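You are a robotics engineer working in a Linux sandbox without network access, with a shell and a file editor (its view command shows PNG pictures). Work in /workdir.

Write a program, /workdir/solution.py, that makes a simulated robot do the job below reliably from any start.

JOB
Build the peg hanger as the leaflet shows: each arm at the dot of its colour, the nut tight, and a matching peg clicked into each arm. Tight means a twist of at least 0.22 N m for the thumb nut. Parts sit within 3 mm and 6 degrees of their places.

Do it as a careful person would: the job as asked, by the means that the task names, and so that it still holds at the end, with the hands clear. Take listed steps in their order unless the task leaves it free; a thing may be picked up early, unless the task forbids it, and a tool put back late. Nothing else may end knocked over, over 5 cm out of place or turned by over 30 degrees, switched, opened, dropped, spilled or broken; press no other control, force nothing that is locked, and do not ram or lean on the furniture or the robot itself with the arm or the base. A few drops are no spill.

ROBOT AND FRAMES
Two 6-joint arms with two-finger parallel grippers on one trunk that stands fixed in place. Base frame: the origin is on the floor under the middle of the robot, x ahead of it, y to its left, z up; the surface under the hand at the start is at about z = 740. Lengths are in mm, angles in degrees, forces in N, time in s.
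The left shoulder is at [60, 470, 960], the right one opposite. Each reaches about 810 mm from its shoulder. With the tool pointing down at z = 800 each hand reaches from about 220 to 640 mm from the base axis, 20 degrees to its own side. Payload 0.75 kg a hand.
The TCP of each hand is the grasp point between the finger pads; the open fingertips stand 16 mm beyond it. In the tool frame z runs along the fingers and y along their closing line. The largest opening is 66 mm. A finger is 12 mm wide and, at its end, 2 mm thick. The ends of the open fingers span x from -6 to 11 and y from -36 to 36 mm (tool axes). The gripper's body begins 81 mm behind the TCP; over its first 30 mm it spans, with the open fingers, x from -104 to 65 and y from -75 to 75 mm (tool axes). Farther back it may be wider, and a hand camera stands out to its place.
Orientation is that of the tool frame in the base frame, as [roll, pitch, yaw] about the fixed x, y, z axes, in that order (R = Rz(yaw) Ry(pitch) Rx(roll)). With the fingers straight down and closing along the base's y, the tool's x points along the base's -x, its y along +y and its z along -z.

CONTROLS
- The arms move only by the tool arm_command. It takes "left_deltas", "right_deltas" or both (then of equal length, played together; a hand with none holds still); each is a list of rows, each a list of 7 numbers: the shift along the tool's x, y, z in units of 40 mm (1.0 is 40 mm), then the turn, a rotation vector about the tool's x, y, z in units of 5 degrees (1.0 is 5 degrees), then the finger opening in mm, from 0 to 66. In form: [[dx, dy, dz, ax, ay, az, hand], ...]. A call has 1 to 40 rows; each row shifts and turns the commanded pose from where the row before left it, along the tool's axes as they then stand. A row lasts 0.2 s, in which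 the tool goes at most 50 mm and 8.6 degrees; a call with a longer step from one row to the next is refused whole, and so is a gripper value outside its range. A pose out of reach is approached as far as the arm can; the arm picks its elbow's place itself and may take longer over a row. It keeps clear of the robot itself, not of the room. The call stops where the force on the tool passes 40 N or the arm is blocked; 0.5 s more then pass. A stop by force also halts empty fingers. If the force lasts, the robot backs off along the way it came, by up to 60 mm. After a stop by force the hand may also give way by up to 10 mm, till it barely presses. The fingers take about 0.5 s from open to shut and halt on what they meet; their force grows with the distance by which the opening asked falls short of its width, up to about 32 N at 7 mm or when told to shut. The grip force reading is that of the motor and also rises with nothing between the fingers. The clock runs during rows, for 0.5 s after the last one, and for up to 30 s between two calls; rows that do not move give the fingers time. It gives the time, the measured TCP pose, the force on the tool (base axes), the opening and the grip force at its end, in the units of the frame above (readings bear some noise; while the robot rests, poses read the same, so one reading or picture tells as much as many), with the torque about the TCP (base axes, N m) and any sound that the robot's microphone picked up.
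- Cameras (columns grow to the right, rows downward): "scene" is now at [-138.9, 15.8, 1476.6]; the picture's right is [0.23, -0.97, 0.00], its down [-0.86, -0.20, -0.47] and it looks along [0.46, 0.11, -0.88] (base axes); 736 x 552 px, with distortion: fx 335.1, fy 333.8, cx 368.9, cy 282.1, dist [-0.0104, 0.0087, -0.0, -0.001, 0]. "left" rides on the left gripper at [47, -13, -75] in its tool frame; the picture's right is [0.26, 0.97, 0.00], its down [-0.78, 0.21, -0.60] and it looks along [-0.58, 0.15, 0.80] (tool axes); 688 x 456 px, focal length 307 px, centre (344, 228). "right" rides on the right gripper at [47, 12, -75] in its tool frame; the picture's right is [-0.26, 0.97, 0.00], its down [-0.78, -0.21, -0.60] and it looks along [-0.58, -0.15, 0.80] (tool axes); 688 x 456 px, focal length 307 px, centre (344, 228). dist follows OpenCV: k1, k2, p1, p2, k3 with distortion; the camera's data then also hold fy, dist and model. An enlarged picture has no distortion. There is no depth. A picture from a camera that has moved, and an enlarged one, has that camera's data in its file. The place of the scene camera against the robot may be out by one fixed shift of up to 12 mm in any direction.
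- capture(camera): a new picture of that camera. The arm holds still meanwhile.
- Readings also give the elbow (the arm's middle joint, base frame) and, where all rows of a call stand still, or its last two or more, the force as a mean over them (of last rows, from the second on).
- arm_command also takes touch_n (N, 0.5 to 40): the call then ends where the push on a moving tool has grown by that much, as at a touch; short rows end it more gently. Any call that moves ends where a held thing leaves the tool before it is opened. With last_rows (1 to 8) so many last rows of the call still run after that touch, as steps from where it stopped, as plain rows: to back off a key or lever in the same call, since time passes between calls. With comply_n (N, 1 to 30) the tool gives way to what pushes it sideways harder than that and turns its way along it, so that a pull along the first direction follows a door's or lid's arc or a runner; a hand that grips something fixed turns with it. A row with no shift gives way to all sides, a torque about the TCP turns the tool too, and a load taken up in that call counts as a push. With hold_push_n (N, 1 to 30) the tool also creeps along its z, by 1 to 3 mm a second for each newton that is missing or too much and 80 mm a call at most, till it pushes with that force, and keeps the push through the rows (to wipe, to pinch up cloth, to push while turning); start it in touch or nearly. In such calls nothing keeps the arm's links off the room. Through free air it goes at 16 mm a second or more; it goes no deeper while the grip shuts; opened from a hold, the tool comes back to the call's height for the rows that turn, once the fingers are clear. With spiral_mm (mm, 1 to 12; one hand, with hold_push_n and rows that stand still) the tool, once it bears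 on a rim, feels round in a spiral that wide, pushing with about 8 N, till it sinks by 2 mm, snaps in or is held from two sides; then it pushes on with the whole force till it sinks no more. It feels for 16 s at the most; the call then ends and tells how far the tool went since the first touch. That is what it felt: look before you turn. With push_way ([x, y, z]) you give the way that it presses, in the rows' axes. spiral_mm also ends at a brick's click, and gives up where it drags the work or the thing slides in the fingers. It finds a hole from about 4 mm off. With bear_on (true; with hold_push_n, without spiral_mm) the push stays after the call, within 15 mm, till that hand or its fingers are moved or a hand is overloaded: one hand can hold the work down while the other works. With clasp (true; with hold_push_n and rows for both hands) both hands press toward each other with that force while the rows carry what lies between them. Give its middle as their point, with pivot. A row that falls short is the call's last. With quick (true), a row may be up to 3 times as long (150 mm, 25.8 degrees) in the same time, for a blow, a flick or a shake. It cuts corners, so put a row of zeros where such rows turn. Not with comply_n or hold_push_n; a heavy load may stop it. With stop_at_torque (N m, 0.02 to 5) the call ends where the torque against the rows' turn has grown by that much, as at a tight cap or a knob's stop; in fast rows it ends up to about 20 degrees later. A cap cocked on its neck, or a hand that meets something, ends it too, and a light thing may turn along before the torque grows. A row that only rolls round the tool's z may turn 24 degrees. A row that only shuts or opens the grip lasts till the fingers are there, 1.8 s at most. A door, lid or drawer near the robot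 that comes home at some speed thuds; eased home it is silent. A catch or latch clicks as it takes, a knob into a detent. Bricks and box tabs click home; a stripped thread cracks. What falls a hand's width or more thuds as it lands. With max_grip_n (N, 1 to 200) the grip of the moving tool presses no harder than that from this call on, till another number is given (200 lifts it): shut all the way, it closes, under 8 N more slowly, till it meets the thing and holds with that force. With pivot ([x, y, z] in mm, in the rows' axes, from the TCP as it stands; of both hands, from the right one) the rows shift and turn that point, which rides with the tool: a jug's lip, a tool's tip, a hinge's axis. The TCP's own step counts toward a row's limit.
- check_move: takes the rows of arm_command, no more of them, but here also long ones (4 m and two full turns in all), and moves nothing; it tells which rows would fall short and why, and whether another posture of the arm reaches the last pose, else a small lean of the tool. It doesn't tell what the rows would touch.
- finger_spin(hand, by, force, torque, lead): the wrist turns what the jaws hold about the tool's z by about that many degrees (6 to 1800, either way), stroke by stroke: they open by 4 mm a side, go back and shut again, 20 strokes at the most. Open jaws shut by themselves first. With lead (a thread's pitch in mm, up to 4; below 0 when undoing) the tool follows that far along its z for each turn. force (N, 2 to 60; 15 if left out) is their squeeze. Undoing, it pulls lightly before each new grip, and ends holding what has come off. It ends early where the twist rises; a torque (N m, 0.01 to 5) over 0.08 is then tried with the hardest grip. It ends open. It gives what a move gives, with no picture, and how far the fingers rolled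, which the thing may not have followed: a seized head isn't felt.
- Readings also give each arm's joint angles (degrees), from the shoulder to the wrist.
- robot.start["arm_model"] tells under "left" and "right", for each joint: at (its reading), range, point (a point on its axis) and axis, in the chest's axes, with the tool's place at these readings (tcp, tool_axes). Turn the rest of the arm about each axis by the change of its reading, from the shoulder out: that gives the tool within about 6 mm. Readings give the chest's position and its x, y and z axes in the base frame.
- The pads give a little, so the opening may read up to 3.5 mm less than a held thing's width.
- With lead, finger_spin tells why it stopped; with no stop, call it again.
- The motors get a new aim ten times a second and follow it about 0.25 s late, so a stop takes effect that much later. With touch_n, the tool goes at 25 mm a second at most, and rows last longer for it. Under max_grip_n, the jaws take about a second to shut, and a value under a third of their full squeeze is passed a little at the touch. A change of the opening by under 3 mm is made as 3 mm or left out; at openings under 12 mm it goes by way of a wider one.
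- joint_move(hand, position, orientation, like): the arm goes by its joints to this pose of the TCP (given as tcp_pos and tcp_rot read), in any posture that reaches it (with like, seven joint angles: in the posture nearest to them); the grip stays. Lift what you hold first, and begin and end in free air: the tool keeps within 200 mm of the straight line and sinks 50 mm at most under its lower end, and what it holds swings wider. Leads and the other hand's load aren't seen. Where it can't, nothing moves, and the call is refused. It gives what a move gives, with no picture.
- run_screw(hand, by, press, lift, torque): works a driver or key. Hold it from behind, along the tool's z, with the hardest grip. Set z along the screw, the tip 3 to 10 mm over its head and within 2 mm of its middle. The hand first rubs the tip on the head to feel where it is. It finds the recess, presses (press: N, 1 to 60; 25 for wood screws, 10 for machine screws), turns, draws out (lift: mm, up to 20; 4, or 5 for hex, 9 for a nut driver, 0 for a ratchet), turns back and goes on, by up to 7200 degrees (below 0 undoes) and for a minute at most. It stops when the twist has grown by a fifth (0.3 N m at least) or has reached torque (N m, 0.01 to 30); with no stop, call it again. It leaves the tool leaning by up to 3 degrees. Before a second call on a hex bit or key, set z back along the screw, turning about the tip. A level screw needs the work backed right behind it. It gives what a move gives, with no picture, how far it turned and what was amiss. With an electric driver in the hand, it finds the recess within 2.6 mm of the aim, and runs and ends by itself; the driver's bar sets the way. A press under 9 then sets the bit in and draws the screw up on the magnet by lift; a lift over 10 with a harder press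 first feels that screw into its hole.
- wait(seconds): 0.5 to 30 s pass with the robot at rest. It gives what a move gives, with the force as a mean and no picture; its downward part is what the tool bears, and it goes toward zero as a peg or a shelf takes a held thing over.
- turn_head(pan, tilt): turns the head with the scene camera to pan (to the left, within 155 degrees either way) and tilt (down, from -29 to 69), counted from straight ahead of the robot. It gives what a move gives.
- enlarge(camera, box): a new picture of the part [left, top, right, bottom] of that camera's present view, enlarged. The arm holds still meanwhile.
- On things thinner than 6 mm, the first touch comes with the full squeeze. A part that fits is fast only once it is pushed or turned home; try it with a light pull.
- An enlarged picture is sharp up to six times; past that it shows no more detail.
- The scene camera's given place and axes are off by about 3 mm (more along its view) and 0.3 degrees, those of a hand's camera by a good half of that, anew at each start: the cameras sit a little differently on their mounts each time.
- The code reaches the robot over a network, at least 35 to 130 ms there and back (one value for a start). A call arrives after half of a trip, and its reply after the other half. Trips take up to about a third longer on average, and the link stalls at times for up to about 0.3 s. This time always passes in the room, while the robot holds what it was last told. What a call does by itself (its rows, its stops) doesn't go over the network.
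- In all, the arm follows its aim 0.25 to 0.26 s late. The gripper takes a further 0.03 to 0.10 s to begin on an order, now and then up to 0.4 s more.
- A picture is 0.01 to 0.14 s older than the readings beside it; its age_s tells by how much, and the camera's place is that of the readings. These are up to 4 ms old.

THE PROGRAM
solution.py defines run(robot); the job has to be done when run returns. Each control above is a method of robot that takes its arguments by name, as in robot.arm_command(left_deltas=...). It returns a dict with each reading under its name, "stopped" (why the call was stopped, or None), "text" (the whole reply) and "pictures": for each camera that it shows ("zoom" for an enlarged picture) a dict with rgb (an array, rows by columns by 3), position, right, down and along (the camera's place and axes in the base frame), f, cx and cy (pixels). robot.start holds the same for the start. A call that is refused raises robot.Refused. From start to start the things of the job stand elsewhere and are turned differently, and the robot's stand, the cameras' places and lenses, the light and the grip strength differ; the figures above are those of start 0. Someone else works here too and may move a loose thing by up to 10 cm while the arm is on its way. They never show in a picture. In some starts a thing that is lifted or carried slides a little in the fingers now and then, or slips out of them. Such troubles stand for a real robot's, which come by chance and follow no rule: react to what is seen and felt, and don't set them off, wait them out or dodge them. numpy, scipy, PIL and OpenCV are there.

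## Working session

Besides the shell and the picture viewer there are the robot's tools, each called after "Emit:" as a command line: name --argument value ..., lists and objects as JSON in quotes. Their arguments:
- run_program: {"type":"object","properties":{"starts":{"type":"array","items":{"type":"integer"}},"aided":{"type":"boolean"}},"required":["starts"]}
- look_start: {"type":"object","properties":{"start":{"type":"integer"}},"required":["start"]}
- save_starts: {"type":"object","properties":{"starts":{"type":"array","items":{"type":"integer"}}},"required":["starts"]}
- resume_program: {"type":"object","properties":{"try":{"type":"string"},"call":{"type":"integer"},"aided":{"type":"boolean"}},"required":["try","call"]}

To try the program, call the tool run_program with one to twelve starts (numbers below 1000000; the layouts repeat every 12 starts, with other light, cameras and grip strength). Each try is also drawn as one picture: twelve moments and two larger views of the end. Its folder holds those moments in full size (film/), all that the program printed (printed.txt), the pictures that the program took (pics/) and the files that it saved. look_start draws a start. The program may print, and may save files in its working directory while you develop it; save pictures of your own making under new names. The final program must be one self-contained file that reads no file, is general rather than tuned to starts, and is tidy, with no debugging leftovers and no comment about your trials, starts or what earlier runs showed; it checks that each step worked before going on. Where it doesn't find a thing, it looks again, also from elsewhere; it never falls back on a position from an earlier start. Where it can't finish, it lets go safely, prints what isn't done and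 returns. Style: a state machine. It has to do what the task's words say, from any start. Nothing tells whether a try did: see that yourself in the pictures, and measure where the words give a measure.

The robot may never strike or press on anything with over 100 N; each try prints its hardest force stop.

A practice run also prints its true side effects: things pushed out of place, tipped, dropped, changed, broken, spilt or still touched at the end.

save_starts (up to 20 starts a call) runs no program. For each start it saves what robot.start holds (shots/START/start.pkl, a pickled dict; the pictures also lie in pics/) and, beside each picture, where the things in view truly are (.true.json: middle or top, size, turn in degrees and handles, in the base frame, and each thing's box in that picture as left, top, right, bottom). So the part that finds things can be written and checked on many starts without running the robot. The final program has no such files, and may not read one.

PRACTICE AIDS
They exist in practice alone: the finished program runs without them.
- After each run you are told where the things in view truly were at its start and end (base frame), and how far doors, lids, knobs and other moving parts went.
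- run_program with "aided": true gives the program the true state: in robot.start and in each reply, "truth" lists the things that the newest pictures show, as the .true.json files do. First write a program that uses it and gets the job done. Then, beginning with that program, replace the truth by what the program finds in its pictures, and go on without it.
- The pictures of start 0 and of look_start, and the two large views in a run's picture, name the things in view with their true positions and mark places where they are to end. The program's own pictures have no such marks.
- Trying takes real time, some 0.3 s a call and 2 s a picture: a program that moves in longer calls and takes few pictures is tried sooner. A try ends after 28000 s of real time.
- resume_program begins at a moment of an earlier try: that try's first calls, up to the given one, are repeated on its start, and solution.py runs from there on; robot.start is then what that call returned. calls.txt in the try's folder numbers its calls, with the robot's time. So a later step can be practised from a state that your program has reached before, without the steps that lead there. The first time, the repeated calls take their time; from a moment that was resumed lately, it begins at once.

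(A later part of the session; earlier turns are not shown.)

```bash
cd /workdir && cat src/35_finding.py src/40_hand.py src/45_eyes.py
```

```text
# ---------------------------------------------------------------- finding things in the scene camera's pictures

def plan_view(view, height, xs, ys, step):
    """The picture as seen from straight above at some height, and the point of each of its cells."""
    x, y = np.meshgrid(np.arange(*xs, step), np.arange(*ys, step), indexing="ij")
    points = np.stack([x, y, np.full_like(x, height)], -1)
    return cv2.cvtColor(sample(view.rgb, view.pixels(points)), cv2.COLOR_RGB2HSV), points


def find_stand(view):
    """The middle of the wooden ring that holds the hub."""
    hsv, points = plan_view(view, HUB_TOP + STAND_RIM, (200, 900), (-500, 500), 4.0)
    wood = (np.abs(hsv[..., 0] - 36) < 18) & (hsv[..., 1] > 0.22)
    radius = np.hypot(*np.mgrid[-38:39, -38:39]) * 4
    pattern = 1.0 * (np.abs(radius - 91) < 31) - (np.abs(radius - 142) < 8) - 2 * (radius < 38)
    score = cv2.filter2D(wood.astype(np.float32), -1, pattern)
    return points[np.unravel_index(score.argmax(), score.shape)]


def find_hub(view):
    """The hub's pose from its ring of dots, and the colour of each slot; None if the dots do not show."""
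    colours, dots = [], []
    for colour in COLOURS:
        _, _, stats, centres = cv2.connectedComponentsWithStats((view.map(colour) > 0.5).astype(np.uint8))
        for stat, dot in zip(stats[1:], view.on_plane(centres[1:], HUB_TOP)):
            if 35 < stat[cv2.CC_STAT_AREA] / view.scale(dot) ** 2 / -unit(dot - view.eye)[2] < 100:
                colours.append(colour)
                dots.append(dot)
    if len(dots) < 6:
        return None

    def gaps(frame):
        return np.linalg.norm(apply(frame, circle(DOT_CIRCLE, 0, count=8))[:, None] - dots, axis=2)

    frames = [upright((bearing(a - b) + 22.5) % 45 - 22.5, (a + b) / 2) for a, b in itertools.combinations(dots, 2)]
    frame = min(frames, key=lambda frame: np.minimum(gaps(frame).min(1), 4).sum())
    seen = [colours[row.argmin()] if row.min() < 4 else None for row in gaps(frame)]
    seen = [colour or seen[k - 4] for k, colour in enumerate(seen)]
    return (frame, seen) if all(seen.count(colour) == 2 for colour in COLOURS) else None


def find_leaflet(view, hub, blockers):
    """The leaflet as a wall that leans back from the near edge of the bright sheet behind the stand."""
    hsv, points = plan_view(view, TABLE, (hub[0, 3] + 60, hub[0, 3] + 400), (-520, 520), 4.0)
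    hidden = covered(view, points.reshape(-1, 3), blockers).reshape(points.shape[:2])
    sheet = (hsv[..., 2] > 1.2 * np.percentile(hsv[..., 2], 35)) & (hsv[..., 1] < 0.2) & ~hidden
    sheet = cv2.morphologyEx(sheet.astype(np.uint8), cv2.MORPH_OPEN, np.ones((2, 4))) > 0
    columns = np.flatnonzero(sheet.any(0))
    if len(columns) < 20:
        return None
    edge = points[sheet[:, columns].argmax(0), columns]

    def foot_at(yaw):
        depths = edge @ rot_z(yaw)[:, 0]
        depth = np.percentile(depths, 8)
        return (np.abs(depths - depth) < 4).sum(), yaw, depth

    _, yaw, depth = max(map(foot_at, range(-30, 31)))
    across = np.percentile(edge @ rot_z(yaw)[:, 1], [1, 99])
    steps = [box((18 * k, 220), across, (0, 40 * k + 40)) for k in range(8)]
    return Shape(steps), upright(yaw, rot_z(yaw) @ (depth - 3, 0, TABLE))


def blobs(view, colour, known):
    """The pixels of each patch of a colour that lies outside a mask of known things, nearest first."""
    mask = ((view.map(colour) > 0.5) & (known == 0)).astype(np.uint8)
    mask = cv2.morphologyEx(mask, cv2.MORPH_OPEN, np.ones((2, 2)))
    count, labels, stats, centres = cv2.connectedComponentsWithStats(cv2.dilate(mask, np.ones((7, 5))))
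    for label in range(1, count):
        if stats[label, cv2.CC_STAT_AREA] > 60:
            pixels = np.argwhere((labels == label) & (mask > 0))[:, ::-1].astype(float)
            if 110 < len(pixels) / view.scale(view.on_plane(centres[label], TABLE)) ** 2 < 5000:
                yield pixels


def guesses(view, part, pixels, ground):
    """The poses in which a part could make a patch, the usual ones first."""
    floor = ground(view.on_plane(pixels.mean(0), HUB_TOP + STAND_FLOOR))
    spots = view.on_plane(pixels, floor + 8)
    middle = spots.mean(0)
    yaw = bearing(np.linalg.svd(spots[:, :2] - middle[:2], full_matrices=False)[2][0])
    if isinstance(part, Peg):
        yield [raised(upright(turn, view.on_plane(pixels.mean(0), RACK_TOP + 30)), -30) for turn in (0, 90)]
        yield [part.laid(rest, yaw + turn, middle, floor) for rest in part.rests[1:] for turn in (0, 180)]
    elif isinstance(part, Arm):
        for rests in (part.rests[:1], part.rests[1:]):
            yield [part.laid(rest, yaw + turn, middle, floor) for rest in rests for turn in (0, 180)]
    else:
        yield [part.laid(part.rests[0], turn, middle, floor) for turn in (0, 15, 30)[:3 if isinstance(part, Nut) else 1]]


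def level_with(view, part, frame, like):
    """The part moved along the line of sight to the height that it has in another pose."""
    middle = apply(frame, part.shape.middle)
    return shifted(frame, view.on_plane(view.pixels(middle), apply(like, part.shape.middle)[2]) - middle)


def explain(view, candidates, pixels, ground, blockers):
    """The one of the candidate parts that makes a patch, with its pose set, or None."""
    best, best_score = None, 0.5
    rounds = [guesses(view, part, pixels, ground) for part in candidates]
    for frames in itertools.zip_longest(*rounds, fillvalue=[]):
        for part, guess in [(part, guess) for part, some in zip(candidates, frames) for guess in some]:
            start = level_with(view, part, slide_search(view, part.shape, guess, 28, blockers)[0], guess)
            slack = 0.3 if part.corners_low(guess) < RACK_TOP else 4
            fit = fit_shape(view, part.shape, start, start, part.loosely(start, (9, 9, slack, slack, slack, 12)),
                            blockers, (4, 2, 1.5))
            mask = cv2.dilate(paint(view, [(part.shape, fit.frame)]), np.ones((3, 3)))
            score = fit.share * sample(mask, pixels[None]).mean() * min(1, fit.count / 30)
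            if score > best_score:
                best, best_score = type(part)(part.colour, fit.frame), score
        if best_score > 0.8:
            break
    if best:
        best.score = best_score
    return best


def find_parts(view, ground, blockers, known):
    """The parts in a picture that are not among the known ones."""
    mask = cv2.dilate(paint(view, known), np.ones((5, 5)))
    patches = [(colour, pixels) for colour in COLOURS + ("teal", "dark") for pixels in blobs(view, colour, mask)]
    found = []
    for colour, pixels in sorted(patches, key=lambda patch: -patch[1][:, 1].max()):
        spot = view.on_plane(pixels.mean(0), TABLE)
        if 200 < spot[0] < 920 and abs(spot[1]) < 640 and view.inside(pixels).all():
            kinds = {"teal": [Nut], "dark": [Disc]}.get(colour, [Arm, Peg])
            part = explain(view, [kind(colour) for kind in kinds], pixels, ground, blockers + [p.item for p in found])
            found += [part] if part else []
    return found


# ---------------------------------------------------------------- driving one arm

class Setback(Exception):
    """A step did not work out; the state machine looks again and goes on from what it sees."""


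def between(a, b, share):
    """The pose part of the way from a to b, along a straight line."""
    turn = rot(share * unrot(b[:3, :3] @ a[:3, :3].T))
    return pose(turn @ a[:3, :3], a[:3, 3] + share * (b[:3, 3] - a[:3, 3]))


def row_count(a, b, shift=47.0, turn=8.3):
    step = twist(inverse(a) @ b)
    return max(1, int(np.ceil(max(norm(step[:3]) / shift, norm(step[3:]) / turn))))


def backed(tool, back, up=0.0):
    """A tool pose drawn back along the fingers and lifted."""
    return shifted(tool, up * UP - back * tool[:3, 2])


class Hand:
    """One arm. Poses and joint angles are true ones: the readings corrected by the calibration.

    The joints are soft and stick, so the motors' `aim` leads them by a modelled lag plus a learnt `bias`.
    A held part is the `load`; `hold` is its pose in the tool frame.
    """

    STIFFNESS = np.array([43.0, 265.0, 227.0, 10.0, 37.0, 10.0])
    REVERSAL_COST = np.array([0.2, 9.0, 4.0, 0.2, 0.3, 0.1])

    def __init__(self, robot, side):
        self.robot, self.side, self.gripper = robot, side, Gripper(side)
        self.model, self.links = Links(side), Links(side)
        self.offsets, self.bias, self.way = np.zeros((3, 6))
        self.opening, self.load, self.hold = WIDEST, None, None
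        self.read(robot.start)
        self.aim = self.model.forward(self.reading)
        self.parking = self.model.solve(pose(tool_axes(0, 25), (310, self.model.shoulder[1], 1000)))

    def read(self, reply):
        """Take the joint readings, refined by the finer reading of the tool's pose."""
        angles = np.delete(reply[self.side + "_joint angles"], 2)
        axes = Rotation.from_euler("xyz", reply[self.side + "_tcp_rot"], degrees=True).as_matrix()
        frame, slopes = self.model.forward(angles), self.model.jacobian(angles)
        miss = np.r_[reply[self.side + "_tcp_pos"] - frame[:3, 3], unrot(axes @ frame[:3, :3].T)]
        weighted = slopes.T / np.repeat([0.1, 0.06], 3) ** 2
        self.reading = angles + np.linalg.solve(weighted @ slopes + np.eye(6) / 0.05 ** 2, weighted @ miss)
        self.width = reply[self.side + "_grip_width"]
        self.force = np.array(reply[self.side + "_ft_force"])
        self.moment = np.array(reply[self.side + "_moment"])
        self.reply = reply

    @property
    def angles(self):
        return self.reading + self.offsets

    @property
    def frame(self):
        return self.links.forward(self.angles)

    def correction(self, reading):
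        """The motion that takes a pose as read to the true one."""
        return self.links.forward(reading + self.offsets) @ inverse(self.model.forward(reading))

    def solve(self, frame):
        angles = self.links.solve(frame)
        if self.links.room(angles) < -8:
            raise Setback(f"the {self.side} hand cannot reach that far")
        return angles

    def send(self, aims, openings=None, **options):
        """Play motor aims, one row each or more where a step is too long. Returns why it stopped, or None."""
        rows = []
        for aim, opening in zip(aims, openings or [self.opening] * len(aims)):
            start, count = self.aim, row_count(self.aim, aim)
            for index in range(count):
                target = between(start, aim, (index + 1) / count)
                step = twist(inverse(self.aim) @ target).round(7)
                rows.append([*(step[:3] / 40).tolist(), *(step[3:] / 5).tolist(), float(opening)])
                self.aim, self.opening = target, opening
        stopped = None
        while rows and not stopped:
            self.read(self.robot.arm_command(**{self.side + "_deltas": rows[:40]}, **options))
            rows, stopped = rows[40:], self.reply["stopped"]
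        if stopped:
            self.aim = self.model.forward(self.reading)
        if self.load:
            self.load.frame = self.frame @ self.hold
        return stopped

    def move(self, aims, openings=None, **options):
        stopped = self.send(aims, openings, **options)
        if stopped:
            raise Setback(f"the {self.side} hand was {stopped}")

    def aim_for(self, angles, way, extra=0):
        """The motor aim that brings the joints, moving that way, to these angles."""
        lead = angles - self.offsets + self.links.lag(angles, way) + self.bias + extra
        lead[2] = max(lead[2], Links.STRAIGHT + 8)
        return self.model.forward(lead)

    def learn(self, moved):
        """Update the bias from where the joints have come to rest in free air."""
        gap = self.model.solve(self.aim) - self.reading
        low, high = gap - self.links.lag(self.angles, 1), gap - self.links.lag(self.angles, -1)
        at_edge = (np.abs(self.way) == 1) & (moved * self.way > 0.03)
        self.bias = np.nan_to_num(np.where(at_edge, np.where(self.way > 0, low, high), np.clip(self.bias, low, high)))

    def aims_along(self, path):
        self.bias, aims = np.zeros(6), []
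        for previous, angles in zip([self.angles] + path, path):
            self.way = np.clip((angles - previous) / 0.12, -1, 1)
            aims.append(self.aim_for(angles, self.way))
        return aims

    def follow(self, path, rest=0):
        """Move through free air along a path of joint angles."""
        aims = self.aims_along(path)
        self.move(aims + aims[-1:] * rest)
        self.learn(self.way)

    def line(self, start, goal, step=20.0):
        """Joint angles along the straight line between two poses."""
        count = row_count(start, goal, step, step / 4)
        return [self.solve(between(start, goal, (index + 1) / count)) for index in range(count)]

    def spaced(self, path):
        """A dense path of joint angles, thinned out to one point a row."""
        frames = self.links.forward(path)
        shifts = np.linalg.norm(np.diff(frames[:, :3, 3], axis=0), axis=1)
        turned = np.degrees(np.linalg.norm(np.diff(frames[:, :3, :3], axis=0), axis=(1, 2)) / np.sqrt(2))
        rows = np.r_[0, np.cumsum(np.max([shifts / 44, turned / 7.8, np.abs(np.diff(path, axis=0)).max(1) / 12], 0))]
        marks = np.linspace(0, rows[-1], int(rows[-1]) + 2)[1:]
        return list(np.column_stack([np.interp(marks, rows, joint) for joint in path.T]))

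    def route(self, room, start, goal):
        """A path between two postures that arches over the obstacles, with whatever the hand holds."""
        cloud = self.gripper.cloud(max(self.opening, self.width))
        if self.load:
            cloud = np.vstack([cloud, apply(self.hold, self.load.points)])
        shares = np.linspace(0, 1, 49)[:, None]
        best, best_clearance = None, -np.inf
        for arch, delay in ((0, 0), (4, 0), (9, 0.5), (15, 0.8), (22, 1), (32, 1)):
            path = start + (shares - delay * sin(360 * shares) / (2 * np.pi)) * (goal - start)
            path[:, 1] -= arch * sin(180 * shares[:, 0])
            frames = self.links.forward(path)
            points, places = apply_all(frames, cloud), frames[:, :3, 3]
            close = np.linalg.norm(places[:, None] - places[[0, -1]], axis=2).min(1) < 25
            clearance = np.where(close, room.clearance(points, 0) + 1, room.clearance(points, 2))[1:-1].min()
            if clearance > best_clearance:
                best, best_clearance = path, clearance
            if clearance > 0:
                break
        if best_clearance < -10:
            raise Setback(f"the {self.side} hand has no clear way")
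        return self.spaced(best)

    def travel(self, room, goal, leave=(), arrive=None, rest=1):
        """Go through the tool poses `leave`, over to the posture `goal`, and straight on to the pose `arrive`."""
        path = [self.angles]
        for frame in leave:
            path += self.line(self.links.forward(path[-1]), frame)
        path += self.route(room, path[-1], goal)
        if arrive is not None:
            path += self.line(self.links.forward(goal), arrive, 15)
        self.follow(path[1:], rest)

    def anchor(self, angles):
        """Go to joint angles in free air by an absolute move, which also tells where the motors' aim is."""
        aim = self.model.forward(angles)
        self.read(self.robot.joint_move(
            hand=self.side, position=aim[:3, 3].tolist(), like=np.insert(angles, 2, 0).tolist(),
            orientation=Rotation.from_matrix(aim[:3, :3]).as_euler("xyz", degrees=True).tolist()))
        self.aim = aim

    def slopes_at(self, point):
        """The Jacobian of a point of the tool."""
        slopes = self.links.jacobian(self.angles)
        slopes[:3] += np.radians(np.cross(slopes[3:].T, self.frame[:3, :3] @ point).T)
        return slopes

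    def miss(self, goal, point):
        return np.r_[apply(goal, point) - apply(self.frame, point), unrot(goal[:3, :3] @ self.frame[:3, :3].T)]

    def nudge(self, goal, point, touching=False):
        """One small step that brings a point of the tool to its place in a goal pose.

        The big joints stick most, so they turn back only where the others cannot make up for them.
        """
        slack = np.array([0.25, 0.25, 0.8, 0.7, 0.7, 0.7])
        slopes, miss = self.slopes_at(point) / slack[:, None], self.miss(goal, point) / slack
        options = []
        for frozen in ([], [1], [2], [1, 2]):
            free = slopes * ~np.isin(np.arange(6), frozen)
            step = np.linalg.solve(free.T @ free + 0.05 * np.eye(6), free.T @ miss)
            options.append((norm(slopes @ step - miss) ** 2 + self.REVERSAL_COST @ (step * self.way < -0.02), step))
        step = min(options, key=lambda option: option[0])[1]
        self.way = np.where(np.abs(step) > 0.02, np.sign(step), self.way)
        before = self.angles
        self.move([self.aim_for(before + step, self.way)])
        if not touching:
            self.learn(self.angles - before)

    def steer(self, goal, point, level, height, tries=4):
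        """Nudge until a point is within a level distance and a height of its place. Returns whether it is."""
        for remaining in range(tries, -1, -1):
            miss = self.miss(goal, point)
            if norm(miss[:2]) < level and abs(miss[2]) < height and norm(miss[3:]) < 2:
                return True
            if remaining:
                self.nudge(goal, point)
        return False

    def pushing(self, point, force):
        """How much further the motors have to aim to push down with a force at a point of the tool."""
        return np.degrees(np.degrees(self.slopes_at(point)[2] * -force) / 1000 / self.STIFFNESS)

    def press(self, point, forces):
        """Push straight down with these forces, a row each, and leave the aim at the last."""
        unit_push = self.pushing(point, 1.0)
        self.way = np.clip(unit_push / 0.02, -1, 1)
        return self.send([self.aim_for(self.angles, self.way * min(force / 3, 1), unit_push * force) for force in forces])

    def set_fingers(self, opening, **options):
        self.move([self.aim], [opening], **options)


# ---------------------------------------------------------------- cameras and their calibration

class Eyes:
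    """Takes pictures with calibrated camera poses. All cameras are calibrated together on views of the hub."""

    CAMERAS = ("left", "right", "scene")

    def __init__(self, robot, hands):
        self.robot, self.hands = robot, hands
        self.mounts = {camera: np.eye(4) for camera in self.CAMERAS}
        self.lenses = {camera: View(robot.start["pictures"][camera]) for camera in self.CAMERAS}
        self.seats = {side: inverse(hand.aim) @ self.lenses[side].frame for side, hand in hands.items()}
        self.sightings, self.known = [], np.zeros((7, 6))

    def place(self, camera, given, reading):
        correction = self.hands[camera].correction(reading) if camera in self.hands else np.eye(4)
        return correction @ given @ self.mounts[camera]

    def view(self, camera, picture):
        view = View(picture)
        view.camera, view.given = camera, view.frame
        view.reading = self.hands[camera].reading if camera in self.hands else None
        view.frame = self.place(camera, view.given, view.reading)
        return view

    def seat(self, side):
        """A hand camera's pose in its tool frame."""
        return self.seats[side] @ self.mounts[side]

    def capture(self, camera):
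        self.lenses[camera] = self.view(camera, self.robot.capture(camera=camera)["pictures"][camera])
        return self.lenses[camera]

    def outlook(self, camera, tool=None):
        """The whole view that a camera has now, or would have at a tool pose, without taking a picture."""
        lens = copy.copy(self.lenses[camera])
        if camera in self.hands:
            lens.frame = (self.hands[camera].frame if tool is None else tool) @ self.seat(camera)
        else:
            lens.frame = self.place(camera, lens.given, None)
        return lens

    def zoom(self, camera, points, margin):
        """An enlarged picture that shows the points and a margin in millimetres round them."""
        lens = self.outlook(camera)
        size = np.array([lens.width, lens.height], float)
        pixels = np.clip(lens.pixels(points), 0, size)
        low, high = pixels.min(0), pixels.max(0)
        half = size * np.clip(((high - low + 2 * margin * lens.scale(points.mean(0))) / size).max(), 1 / 6, 1) / 2
        middle = np.clip((low + high) / 2, half, size - half)
        reply = self.robot.enlarge(camera=camera, box=np.r_[middle - half, middle + half].round(1).tolist())
        return self.view(camera, reply["pictures"]["zoom"])

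    def calibrate(self, view, fit, hub):
        """Add a sighting of the hub and solve for all offsets again. Returns the hub's pose."""
        weight = np.linalg.cholesky(np.linalg.inv(fit.covariance + np.diag(np.repeat([0.2, 0.03], 3) ** 2))).T
        self.sightings.append((view.camera, view.given, view.reading, inverse(view.frame) @ fit.frame, weight))
        level = upright(heading(hub), (hub[0, 3], hub[1, 3], HUB_TOP))
        joints, mount = [0.6, 0.6, 0.6, 2, 2, 2], [1.2, 1.2, 2.5, 0.17, 0.17, 0.17]
        spread = np.array([joints, joints, [2.5] * 6, mount, mount, [7, 7, 7, 0.3, 0.3, 0.3], [99, 99, 0.2, 0.1, 0.1, 99]])

        def misses(values):
            self.known = values.reshape(7, 6).copy()
            for hand, offsets, shift in zip(self.hands.values(), self.known, self.known[2].reshape(2, 3)):
                hand.offsets, hand.links.shoulder = offsets, hand.model.shoulder + shift
            self.mounts = dict(zip(self.CAMERAS, map(untwist, self.known[3:6])))
            return np.concatenate([values / spread.ravel()] + [
                weight @ twist(inverse(self.place(camera, given, reading) @ seen) @ level @ untwist(self.known[6]))
                for camera, given, reading, seen, weight in self.sightings])

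        values = np.r_[self.known[:6].ravel(), twist(inverse(level) @ hub)]
        miss = misses(values)
        slopes = np.column_stack([(misses(values + step) - miss) * 100 for step in np.eye(len(values)) * 0.01])
        for _ in range(3):
            values = values - np.linalg.lstsq(slopes, misses(values), rcond=None)[0]
        misses(values)
        return level @ untwist(self.known[6])
```

```bash
cd /workdir && cat src/50_planning.py src/60_world.py src/70_job.py
```

```text
# ---------------------------------------------------------------- choosing hands and grips

class Hold:
    """A hand at a part that has some pose, with one of the part's grips."""

    def __init__(self, hand, grip, frame, cost):
        self.hand, self.grip, self.frame, self.cost = hand, grip, frame, cost
        self.key, self.free = (hand.side, id(grip)), None

    @property
    def tool(self):
        return self.frame @ self.grip.frame


def strain(links, angles):
    """How badly a posture suits fine work: stretched, near a joint limit or twisted."""
    room = links.room(angles)
    stretch = np.maximum(60 + Links.STRAIGHT - angles[..., 2], 0) / 17
    cost = (stretch ** 2 + (np.maximum(28 - angles[..., 4], 0) / 12) ** 2 + (np.maximum(9 - room, 0) / 6) ** 2
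            + np.abs(angles[..., 3]) / 120 + np.abs(angles[..., 5]) / 150)
    return np.where(room > 1.5, cost, np.inf)


class Planner:
    """Finds the way of one part to a goal: in one hand, by way of the table, or from hand to hand."""

    SPOTS = [(x, y) for x in (290, 350) for y in range(-240, 241, 60)]
    MEETING = (370, 0, 960)

    def __init__(self, hands, room, part):
        self.hands, self.room, self.part = hands, room, part

    def holds(self, frames, costs=0.0, among=None):
        """The holds within reach at some poses of the part, cheapest first; `among` limits hands and grips."""
        frames, found = np.array(frames), []
        for hand in self.hands.values():
            grips = [grip for grip in self.part.grips if among is None or (hand.side, id(grip)) in among]
            if grips and len(frames):
                tools = frames[:, None] @ np.array([grip.frame for grip in grips])
                cost = strain(hand.links, hand.links.solve(tools)) + np.reshape(costs, (-1, 1))
                found += [Hold(hand, grips[g], frames[f], cost[f, g]) for f, g in np.argwhere(cost < 20)]
        return sorted(found, key=lambda hold: hold.cost)

    def free(self, hold):
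        """Whether the hand fits there, open and shut, and can lift from there."""
        if hold.free is None:
            hand, tool = hold.hand, hold.tool
            hold.free = (all(self.room.hand_clearance(hand.gripper, tool, opening)[0] >= 0
                             for opening in (hold.grip.opening, hold.grip.width))
                         and hand.links.room(hand.links.solve(raised(tool, 45))) > -2)
        return hold.free

    def best_of_each(self, holds):
        """For each hand and grip, the cheapest hold that is free."""
        best = {}
        for hold in holds:
            if hold.key not in best and self.free(hold):
                best[hold.key] = hold
        return best

    @staticmethod
    def cheapest(ends, count):
        return dict(sorted(ends.items(), key=lambda item: item[1].cost + item[1].grip.cost)[:count])

    def linked(self, frames, ends):
        """For each pose of the part, the (cost, hold there, end) that lead on to one of the ends, cheapest first."""
        links = {frame.tobytes(): [] for frame in frames}
        for hold in self.holds(frames, among=ends):
            end = ends[hold.key]
            links[hold.frame.tobytes()].append((hold.cost + hold.grip.cost + end.cost, hold, end))
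        return [sorted(links[frame.tobytes()], key=lambda link: link[0]) for frame in frames]

    def direct(self, takes, puts):
        for key in takes.keys() & puts.keys():
            yield takes[key].cost + takes[key].grip.cost + puts[key].cost, [takes[key], puts[key]]

    def table_poses(self):
        part = self.part
        frames = [part.laid(part.rests[0], yaw, spot, TABLE) for spot in self.SPOTS for yaw in range(0, 360, 20)]
        points = apply_all(np.array(frames), part.points[::5])
        return [frame for frame, height in zip(frames, self.room.height(points, 2).max(1)) if height < TABLE + 15]

    def by_table(self, takes, puts):
        frames = self.table_poses()
        pairs = [(downs, ups) for downs, ups in zip(self.linked(frames, takes), self.linked(frames, puts)) if downs and ups]
        for downs, ups in sorted(pairs, key=lambda pair: pair[0][0][0] + pair[1][0][0])[:25]:
            down, up = (next((link for link in links if self.free(link[1])), None) for links in (downs, ups))
            if down and up:
                yield down[0] + up[0] + 4, [down[2], down[1], up[1], up[2]]

    def apart(self, giver, taker):
        """Whether two hands can hold the part together, the one coming and the other leaving."""
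        for back_giver, back_taker in ((0, 0), (0, 15), (0, 40), (15, 0), (40, 0)):
            cloud = apply(backed(taker.grip.frame, back_taker), taker.hand.gripper.cloud(taker.grip.opening))
            for opening in (giver.grip.width, giver.grip.opening):
                bodies = giver.hand.gripper.bodies(backed(giver.grip.frame, back_giver), opening)
                for (shape, frame), margin in zip(bodies, (5, 5, 25)):
                    if shape.distance(apply(inverse(frame), cloud)).min() < margin:
                        return False
        return True

    def by_hand(self, takes, puts):
        frames = [pose(rot_z(yaw), self.MEETING) for yaw in range(0, 360, 15)]
        pairs = {}
        for gives, gets in zip(self.linked(frames, takes), self.linked(frames, puts)):
            for give, get in itertools.product(gives, gets):
                key, cost = (give[1].key, get[1].key), give[0] + get[0] + 5
                if give[1].hand is not get[1].hand and cost < pairs.get(key, (np.inf,))[0]:
                    pairs[key] = cost, [give[2], give[1], get[1], get[2]]
        for cost, holds in sorted(pairs.values(), key=lambda pair: pair[0])[:250]:
            if norm(holds[1].grip.point - holds[2].grip.point) > 20 and self.apart(holds[1], holds[2]):
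                yield cost, holds
                return

    def plan(self, goals, costs):
        """The cheapest (cost, holds): one to take and one to put, and for a way round two more between them."""
        takes = self.best_of_each(self.holds([self.part.frame]))
        puts = self.best_of_each(self.holds(goals, costs))
        plans = list(self.direct(takes, puts))
        if min((cost for cost, _ in plans), default=np.inf) > 6:
            takes, puts = self.cheapest(takes, 16), self.cheapest(puts, 24)
            if not isinstance(self.part, Peg):
                plans += self.by_table(takes, puts)
            if isinstance(self.part, Peg) or not plans:
                plans += self.by_hand(takes, puts)
        return min(plans, key=lambda plan: plan[0], default=(np.inf, None))


# ---------------------------------------------------------------- the places that the leaflet gives the parts

class Seat:
    """A place for one part, filled in a step of the leaflet. `entry` is how far above it the part starts to go in."""

    def __init__(self, step, kind, colour, frame, entry):
        self.step, self.kind, self.colour, self.frame, self.entry = step, kind, colour, frame, entry
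        self.part, self.done = None, False

    def goals(self):
        """The poses in which the part may be let go, and what each costs."""
        if self.kind is Arm:
            return [self.frame, raised(self.frame, 7.8)], [0, 1]
        yaws = range(0, 360, 15) if self.kind is Peg else range(0, 45 if self.kind is Nut else 15, 5)
        frames = [self.frame @ upright(yaw, (0, 0, self.entry - 2 if self.kind is Nut else 0)) for yaw in yaws]
        return frames, [2.5 * (self.kind is Peg and yaw % 180 > 0) for yaw in yaws]


def seats_on(hub, colours):
    arms = [Seat(2 if colour in COLOURS[:2] else 3, Arm, colour, hub @ upright(45 * k, rot_z(45 * k) @ SLOT), -SLOT[2])
            for k, colour in enumerate(colours)]
    pegs = [Seat(arm.step + 4, Peg, arm.colour, arm.frame @ pose(None, Arm.SOCKET), Peg.PIN) for arm in arms]
    for arm, peg in zip(arms, pegs):
        peg.arm = arm
    middle = [Seat(4, Disc, "dark", hub, STUD_TOP), Seat(5, Nut, "teal", raised(hub, Disc.HEIGHT), STUD_TOP - Disc.HEIGHT)]
    return sorted(arms + middle + pegs, key=lambda seat: (seat.step, -seat.frame[0, 3]))


# ---------------------------------------------------------------- what is where

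class World:
    """The fixtures, the seats and the loose parts, as the cameras last showed them."""

    def __init__(self, eyes, hands, hub, colours, leaflet):
        self.eyes, self.hands, self.hub = eyes, hands, hub
        self.core, self.stand = (hub_shape(colours), hub), (stand_shape(), hub)
        self.fixtures = [self.core, self.stand] + ([leaflet] if leaflet else [])
        self.seats, self.loose, self.rack = seats_on(hub, colours), [], None

    @property
    def parts(self):
        held = [hand.load for hand in self.hands.values()]
        return [part for part in self.loose + [seat.part for seat in self.seats] if part and part not in held]

    def room(self, without=None):
        return Room(self.fixtures + [part.item for part in self.parts if part is not without])

    def blockers(self, view, without=None):
        """Everything that may hide a part from a camera."""
        items = [self.core, self.stand] + [part.item for part in self.parts if part is not without]
        for side, hand in self.hands.items():
            items += (hand.gripper.fingers if side == view.camera else hand.gripper.bodies)(hand.frame, hand.width + 1)
        return items

    def ground(self, point):
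        return HUB_TOP + STAND_FLOOR if norm((point - self.hub[:3, 3])[:2]) < STAND_RADIUS else TABLE

    def refit(self, view, part, sigmas, start=None, reaches=(3.0, 1.5, 0.8, 0.5)):
        """Fit a part near its present pose, which is off by about these sigmas."""
        start = part.frame if start is None else start
        return fit_shape(view, part.shape, start, start, part.loosely(start, sigmas), self.blockers(view, part), reaches)

    def survey(self, sign):
        """Look over the left (1) or right (-1) half of the table for loose parts."""
        corners = [(x, sign * y, TABLE) for x, far in ((230, 540), (840, 580)) for y in (-50, far)]
        view = self.eyes.zoom("scene", np.array(corners), 0)
        for part in list(self.loose):
            if view.inside(view.pixels(part.corners)).all():
                fit = self.refit(view, part, (0.7, 0.7, 0.3, 0.3, 0.3, 1), reaches=(2.0,))
                if not fit.good(0.45, 15):
                    self.loose.remove(part)
        known = [(Shape([lathe([(46, STAND_FLOOR), (46, 0)])]), self.hub)] + self.fixtures[2:3]
        found = find_parts(view, self.ground, self.blockers(view), known + [part.item for part in self.parts])
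        self.loose += found
        self.line_up([part for part in found if isinstance(part, Peg) and lean_of(part.frame) < 10])

    def line_up(self, pegs):
        """Pegs stand with their jaws along the rack, whose place and direction follow from theirs."""
        if self.rack is None and len(pegs) > 4:
            places = np.array([peg.frame[:3, 3] for peg in pegs])
            yaw = min(range(180), key=lambda yaw: np.ptp(places @ rot_z(yaw)[:, 1]))
            local = places @ rot_z(yaw)
            (left, near, _), (right, far, _) = local.min(0) - 25, local.max(0) + 25
            self.rack = Shape([box((left, right), (near, far), (TABLE, RACK_TOP))]), upright(yaw, (0, 0, 0))
            self.fixtures.append(self.rack)
        for peg in pegs:
            peg.frame = upright(heading(self.rack[1] if self.rack else peg.frame), [*peg.frame[:2, 3], RACK_TOP])

    def look_closely(self, hand, part):
        """Measure a part with a hand's camera."""
        view = self.eyes.zoom(hand.side, part.corners, 14)
        start = slide_search(view, part.shape, part.frame, 14, self.blockers(view, part))[0]
        fit = self.refit(view, part, (6, 6, 1.0, 0.5, 0.5, 6), level_with(view, part, start, part.frame))
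        if not fit.good():
            raise Setback(f"the {part.name} is not where it was")
        part.frame = fit.frame

    def look_in_hand(self, hand):
        """Measure how a hand holds its load."""
        part = hand.load
        view = self.eyes.zoom(hand.side, part.corners, 8)
        spread = about(inverse(hand.hold) @ pose(None, PINCH), (0.7, 0.5, 0.7, 2, 3, 1.5))
        fit = fit_shape(view, part.shape, part.frame, part.frame, spread, self.blockers(view))
        if not fit.good(0.5):
            raise Setback(f"the {part.name} has slipped in the {hand.side} hand")
        hand.hold, part.frame = inverse(hand.frame) @ fit.frame, fit.frame

    def inspect(self, seat):
        """See whether the part that was put into a seat is home."""
        part = seat.part
        view = self.eyes.zoom("scene", part.corners, 25)
        fits = [self.refit(view, part, (0.8, 0.8, 4, 2, 3, 2), raised(seat.frame, lift)) for lift in (0, 6, 13)]
        fit = max(fits, key=lambda fit: fit.share)
        part.frame = fit.frame
        seat.done = fit.good(0.5) and norm(apply(fit.frame, part.tip) - apply(seat.frame, part.tip)) < 2


# ---------------------------------------------------------------- the state machine

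class Job:
    """Each state is a method that does one step, checks it and returns the next state."""

    SEARCH = [(0, 0), (1.2, 0), (-1.2, 0), (0, 1.3), (0, -1.3), (2.4, 0), (-2.4, 0), (0, 0)]

    def __init__(self, robot):
        self.robot = robot
        self.hands = {side: Hand(robot, side) for side in ("left", "right")}
        self.eyes = Eyes(robot, self.hands)
        self.world = self.seat = self.part = None
        self.holds, self.setbacks = [], 0

    def run(self, state):
        while state:
            try:
                state = state()
            except Setback as setback:
                print("Setback:", setback)
                self.setbacks += 1
                state = self.recover if self.setbacks < 12 else None

    def calibrate(self):
        for hand in self.hands.values():
            hand.anchor(hand.parking)
        self.robot.turn_head(pan=0, tilt=48)
        whole = self.eyes.capture("scene")
        view = self.eyes.zoom("scene", find_stand(whole)[None], 50)
        hub, colours = find_hub(view)
        shape = hub_shape(colours)
        fit = fit_shape(view, shape, hub, hub, (15, 15, 15, 3, 3, 5))
        hub = self.eyes.calibrate(view, fit, fit.frame)
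        leaflet = find_leaflet(whole, hub, [(stand_shape(), hub)])
        room = World(self.eyes, self.hands, hub, colours, leaflet).room()
        for hand in self.hands.values():
            for index, angles in enumerate(self.viewpoints(hand, hub)):
                hand.travel(room, angles, rest=2)
                view = self.eyes.zoom(hand.side, hub[None, :3, 3], 72 if index == 0 else 43)
                start = slide_search(view, shape, hub, 50 if index == 0 else 22)[0]
                fit = fit_shape(view, shape, start, start, (15, 15, 15, 4, 4, 4))
                if fit.good(0.75):
                    hub = self.eyes.calibrate(view, fit, hub)
            hand.travel(room, hand.parking, rest=0)
        self.world = World(self.eyes, self.hands, hub, colours, leaflet)
        self.world.survey(1)
        self.world.survey(-1)
        return self.choose

    def viewpoints(self, hand, hub):
        """Postures from which a hand's camera sees the hub, with the wrist turned in different ways."""
        middle = hub[:3, 3]
        sight = self.eyes.seat(hand.side)[:3, 3], unit([-0.33, -0.08 * hand.links.sign, 0.94])
        for swing, least_tilt, spin, distance in ((0, 28, 0, 300), (28, 42, 0, 180), (15, 40, 60, 190),
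                                                  (-15, 40, -60, 190), (-28, 42, 0, 170)):
            for tilt in range(least_tilt, least_tilt + 25, 3):
                axes = tool_axes(bearing(middle - hand.links.shoulder) + swing, tilt) @ rot_z(spin)
                place = middle - axes @ (sight[0] + distance * sight[1])
                angles = hand.links.solve(pose(axes, np.maximum(place, (0, -1000, HUB_TOP + 65))))
                if hand.links.room(angles) > 2:
                    yield angles
                    break

    def choose(self):
        world = self.world
        self.seat = next((seat for seat in world.seats if not seat.done), None)
        if not self.seat:
            return None
        plans = [(*Planner(self.hands, world.room(part), part).plan(*self.seat.goals()), part) for part in world.loose
                 if isinstance(part, self.seat.kind) and part.colour == self.seat.colour]
        _, self.holds, self.part = min(plans, key=lambda plan: plan[0], default=(0, None, None))
        if not self.holds:
            raise Setback(f"no {self.seat.colour} {self.seat.kind.__name__.lower()} is within reach")
        return self.take

    def standoff(self, hold):
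        """A pose near a hold from which the hand's camera sees the part."""
        room, hand = self.world.room(), hold.hand
        for back, up in ((28, 22), (14, 30), (0, 45), (0, 80)):
            tool = backed(hold.tool, back, up)
            if room.hand_clearance(hand.gripper, tool, hold.grip.opening + 8)[0] > 4 and hand.links.room(hand.links.solve(tool)) > -2:
                break
        return tool

    def take(self):
        hold, part = self.holds[0], self.part
        hand, grip = hold.hand, hold.grip
        hand.opening = min(grip.opening + 8, WIDEST)
        hand.travel(self.world.room(), hand.solve(raised(self.standoff(hold), 20)), arrive=self.standoff(hold))
        self.world.look_closely(hand, part)
        tool = part.frame @ grip.frame
        hand.opening = grip.opening
        hand.follow(hand.line(hand.frame, raised(tool, 24)) + hand.line(raised(tool, 24), raised(tool, 10), 8))
        hand.nudge(raised(tool, 4), PINCH)
        hand.steer(tool, PINCH, 1.0, 0.8)
        self.grasp(hand, part, grip)
        return self.fit if len(self.holds) == 2 else self.set_down

    def grasp(self, hand, part, grip):
        """Shut the fingers on a part, which they centre and square between them."""
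        hand.set_fingers(0)
        if not -4.5 < hand.width - grip.width < 2:
            raise Setback(f"the {hand.side} hand missed the {part.name}")
        pinch = pose(None, PINCH)
        error = twist(inverse(part.frame @ grip.frame @ pinch) @ hand.frame @ pinch) * [1, 0, 1, 0, 1, 0]
        hand.load, hand.hold = part, inverse(grip.frame @ pinch @ untwist(error) @ inverse(pinch))
        part.frame = hand.frame @ hand.hold

    def way_out(self, hand):
        """Tool poses that lift a load, drawing it out from under the stand's rim first if need be."""
        outward = (hand.load.corners - self.world.hub[:3, 3]) * [1, 1, 0]
        nearest = outward[np.linalg.norm(outward, axis=1).argmin()]
        under = hand.load.middle[2] < TABLE + 25 and norm(nearest) < STAND_RADIUS + 16
        shift = unit(nearest) * (STAND_RADIUS + 18 - norm(nearest)) * under
        return [shifted(hand.frame, shift * share + height * UP) for share, height in ((0, 10), (0, 26), (1, 26), (1, 45))]

    def carry(self, hand, frame, leave):
        """Bring the load to a pose, from above, and see how it sits in the fingers."""
        tool = frame @ inverse(hand.hold)
        hand.travel(self.world.room(), hand.solve(raised(tool, 20)), leave, tool)
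        self.world.look_in_hand(hand)

    def release(self, hand, grip):
        hand.set_fingers(grip.opening)
        hand.load = None

    def withdraw(self, hand):
        """Lift an empty hand clear and park it."""
        hand.travel(self.world.room(), hand.parking, [raised(hand.frame, 15), raised(hand.frame, 45)], rest=0)

    def set_down(self):
        hold = self.holds[1]
        hand, part = hold.hand, self.part
        self.carry(hand, raised(hold.frame, 22), self.way_out(hand))
        tool = hold.frame @ inverse(hand.hold)
        hand.follow(hand.line(hand.frame, raised(tool, 5), 8))
        hand.nudge(raised(tool, -2), PINCH, touching=True)
        self.release(hand, hold.grip)
        part.frame = part.laid(part.rests[0], heading(part.frame), part.middle, TABLE)
        self.holds = self.holds[2:]
        if self.holds[0].hand is hand:
            hand.follow(hand.line(hand.frame, raised(hand.frame, 45)))
        else:
            self.withdraw(hand)
        return self.take

    def fit(self):
        hold, seat, part = self.holds[1], self.seat, self.part
        hand = hold.hand
        rest = hold.frame[2, 3] - seat.frame[2, 3]
        self.carry(hand, raised(hold.frame, seat.entry - rest + 18), self.way_out(hand))
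        tip = apply(hand.hold, part.tip)

        def height():
            return apply(part.frame, part.tip)[2] - apply(seat.frame, part.tip)[2]

        for offset in self.SEARCH:
            mouth = raised(hold.frame @ pose(None, (*offset, 0)), seat.entry - rest) @ inverse(hand.hold)
            hand.follow(hand.line(hand.frame, raised(mouth, 7), 6))
            hand.steer(raised(mouth, 4), tip, 0.8, 1.2, 2)
            hand.steer(raised(mouth, 1.5), tip, 0.45, 1.0)
            hand.nudge(raised(mouth, -3), tip, touching=True)
            hand.nudge(raised(mouth, -6), tip, touching=True)
            if height() > seat.entry - 3:
                hand.press(tip, [3, 6])
            if height() < seat.entry - 3:
                break
        else:
            raise Setback(f"the {part.name} does not go in")
        for _ in range(3):
            if height() > rest + 1:
                hand.nudge(raised(hand.frame, max(rest - height() - 1, -10)), tip, touching=True)
        self.release(hand, hold.grip)
        self.world.loose.remove(part)
        seat.part = part
        self.withdraw(hand)
        return self.check

    def check(self):
        self.world.inspect(self.seat)
        if not self.seat.done:
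            raise Setback(f"the {self.part.name} is not home")
        return self.choose

    def recover(self):
        return None


def run(robot):
    job = Job(robot)
    job.run(job.calibrate)
```

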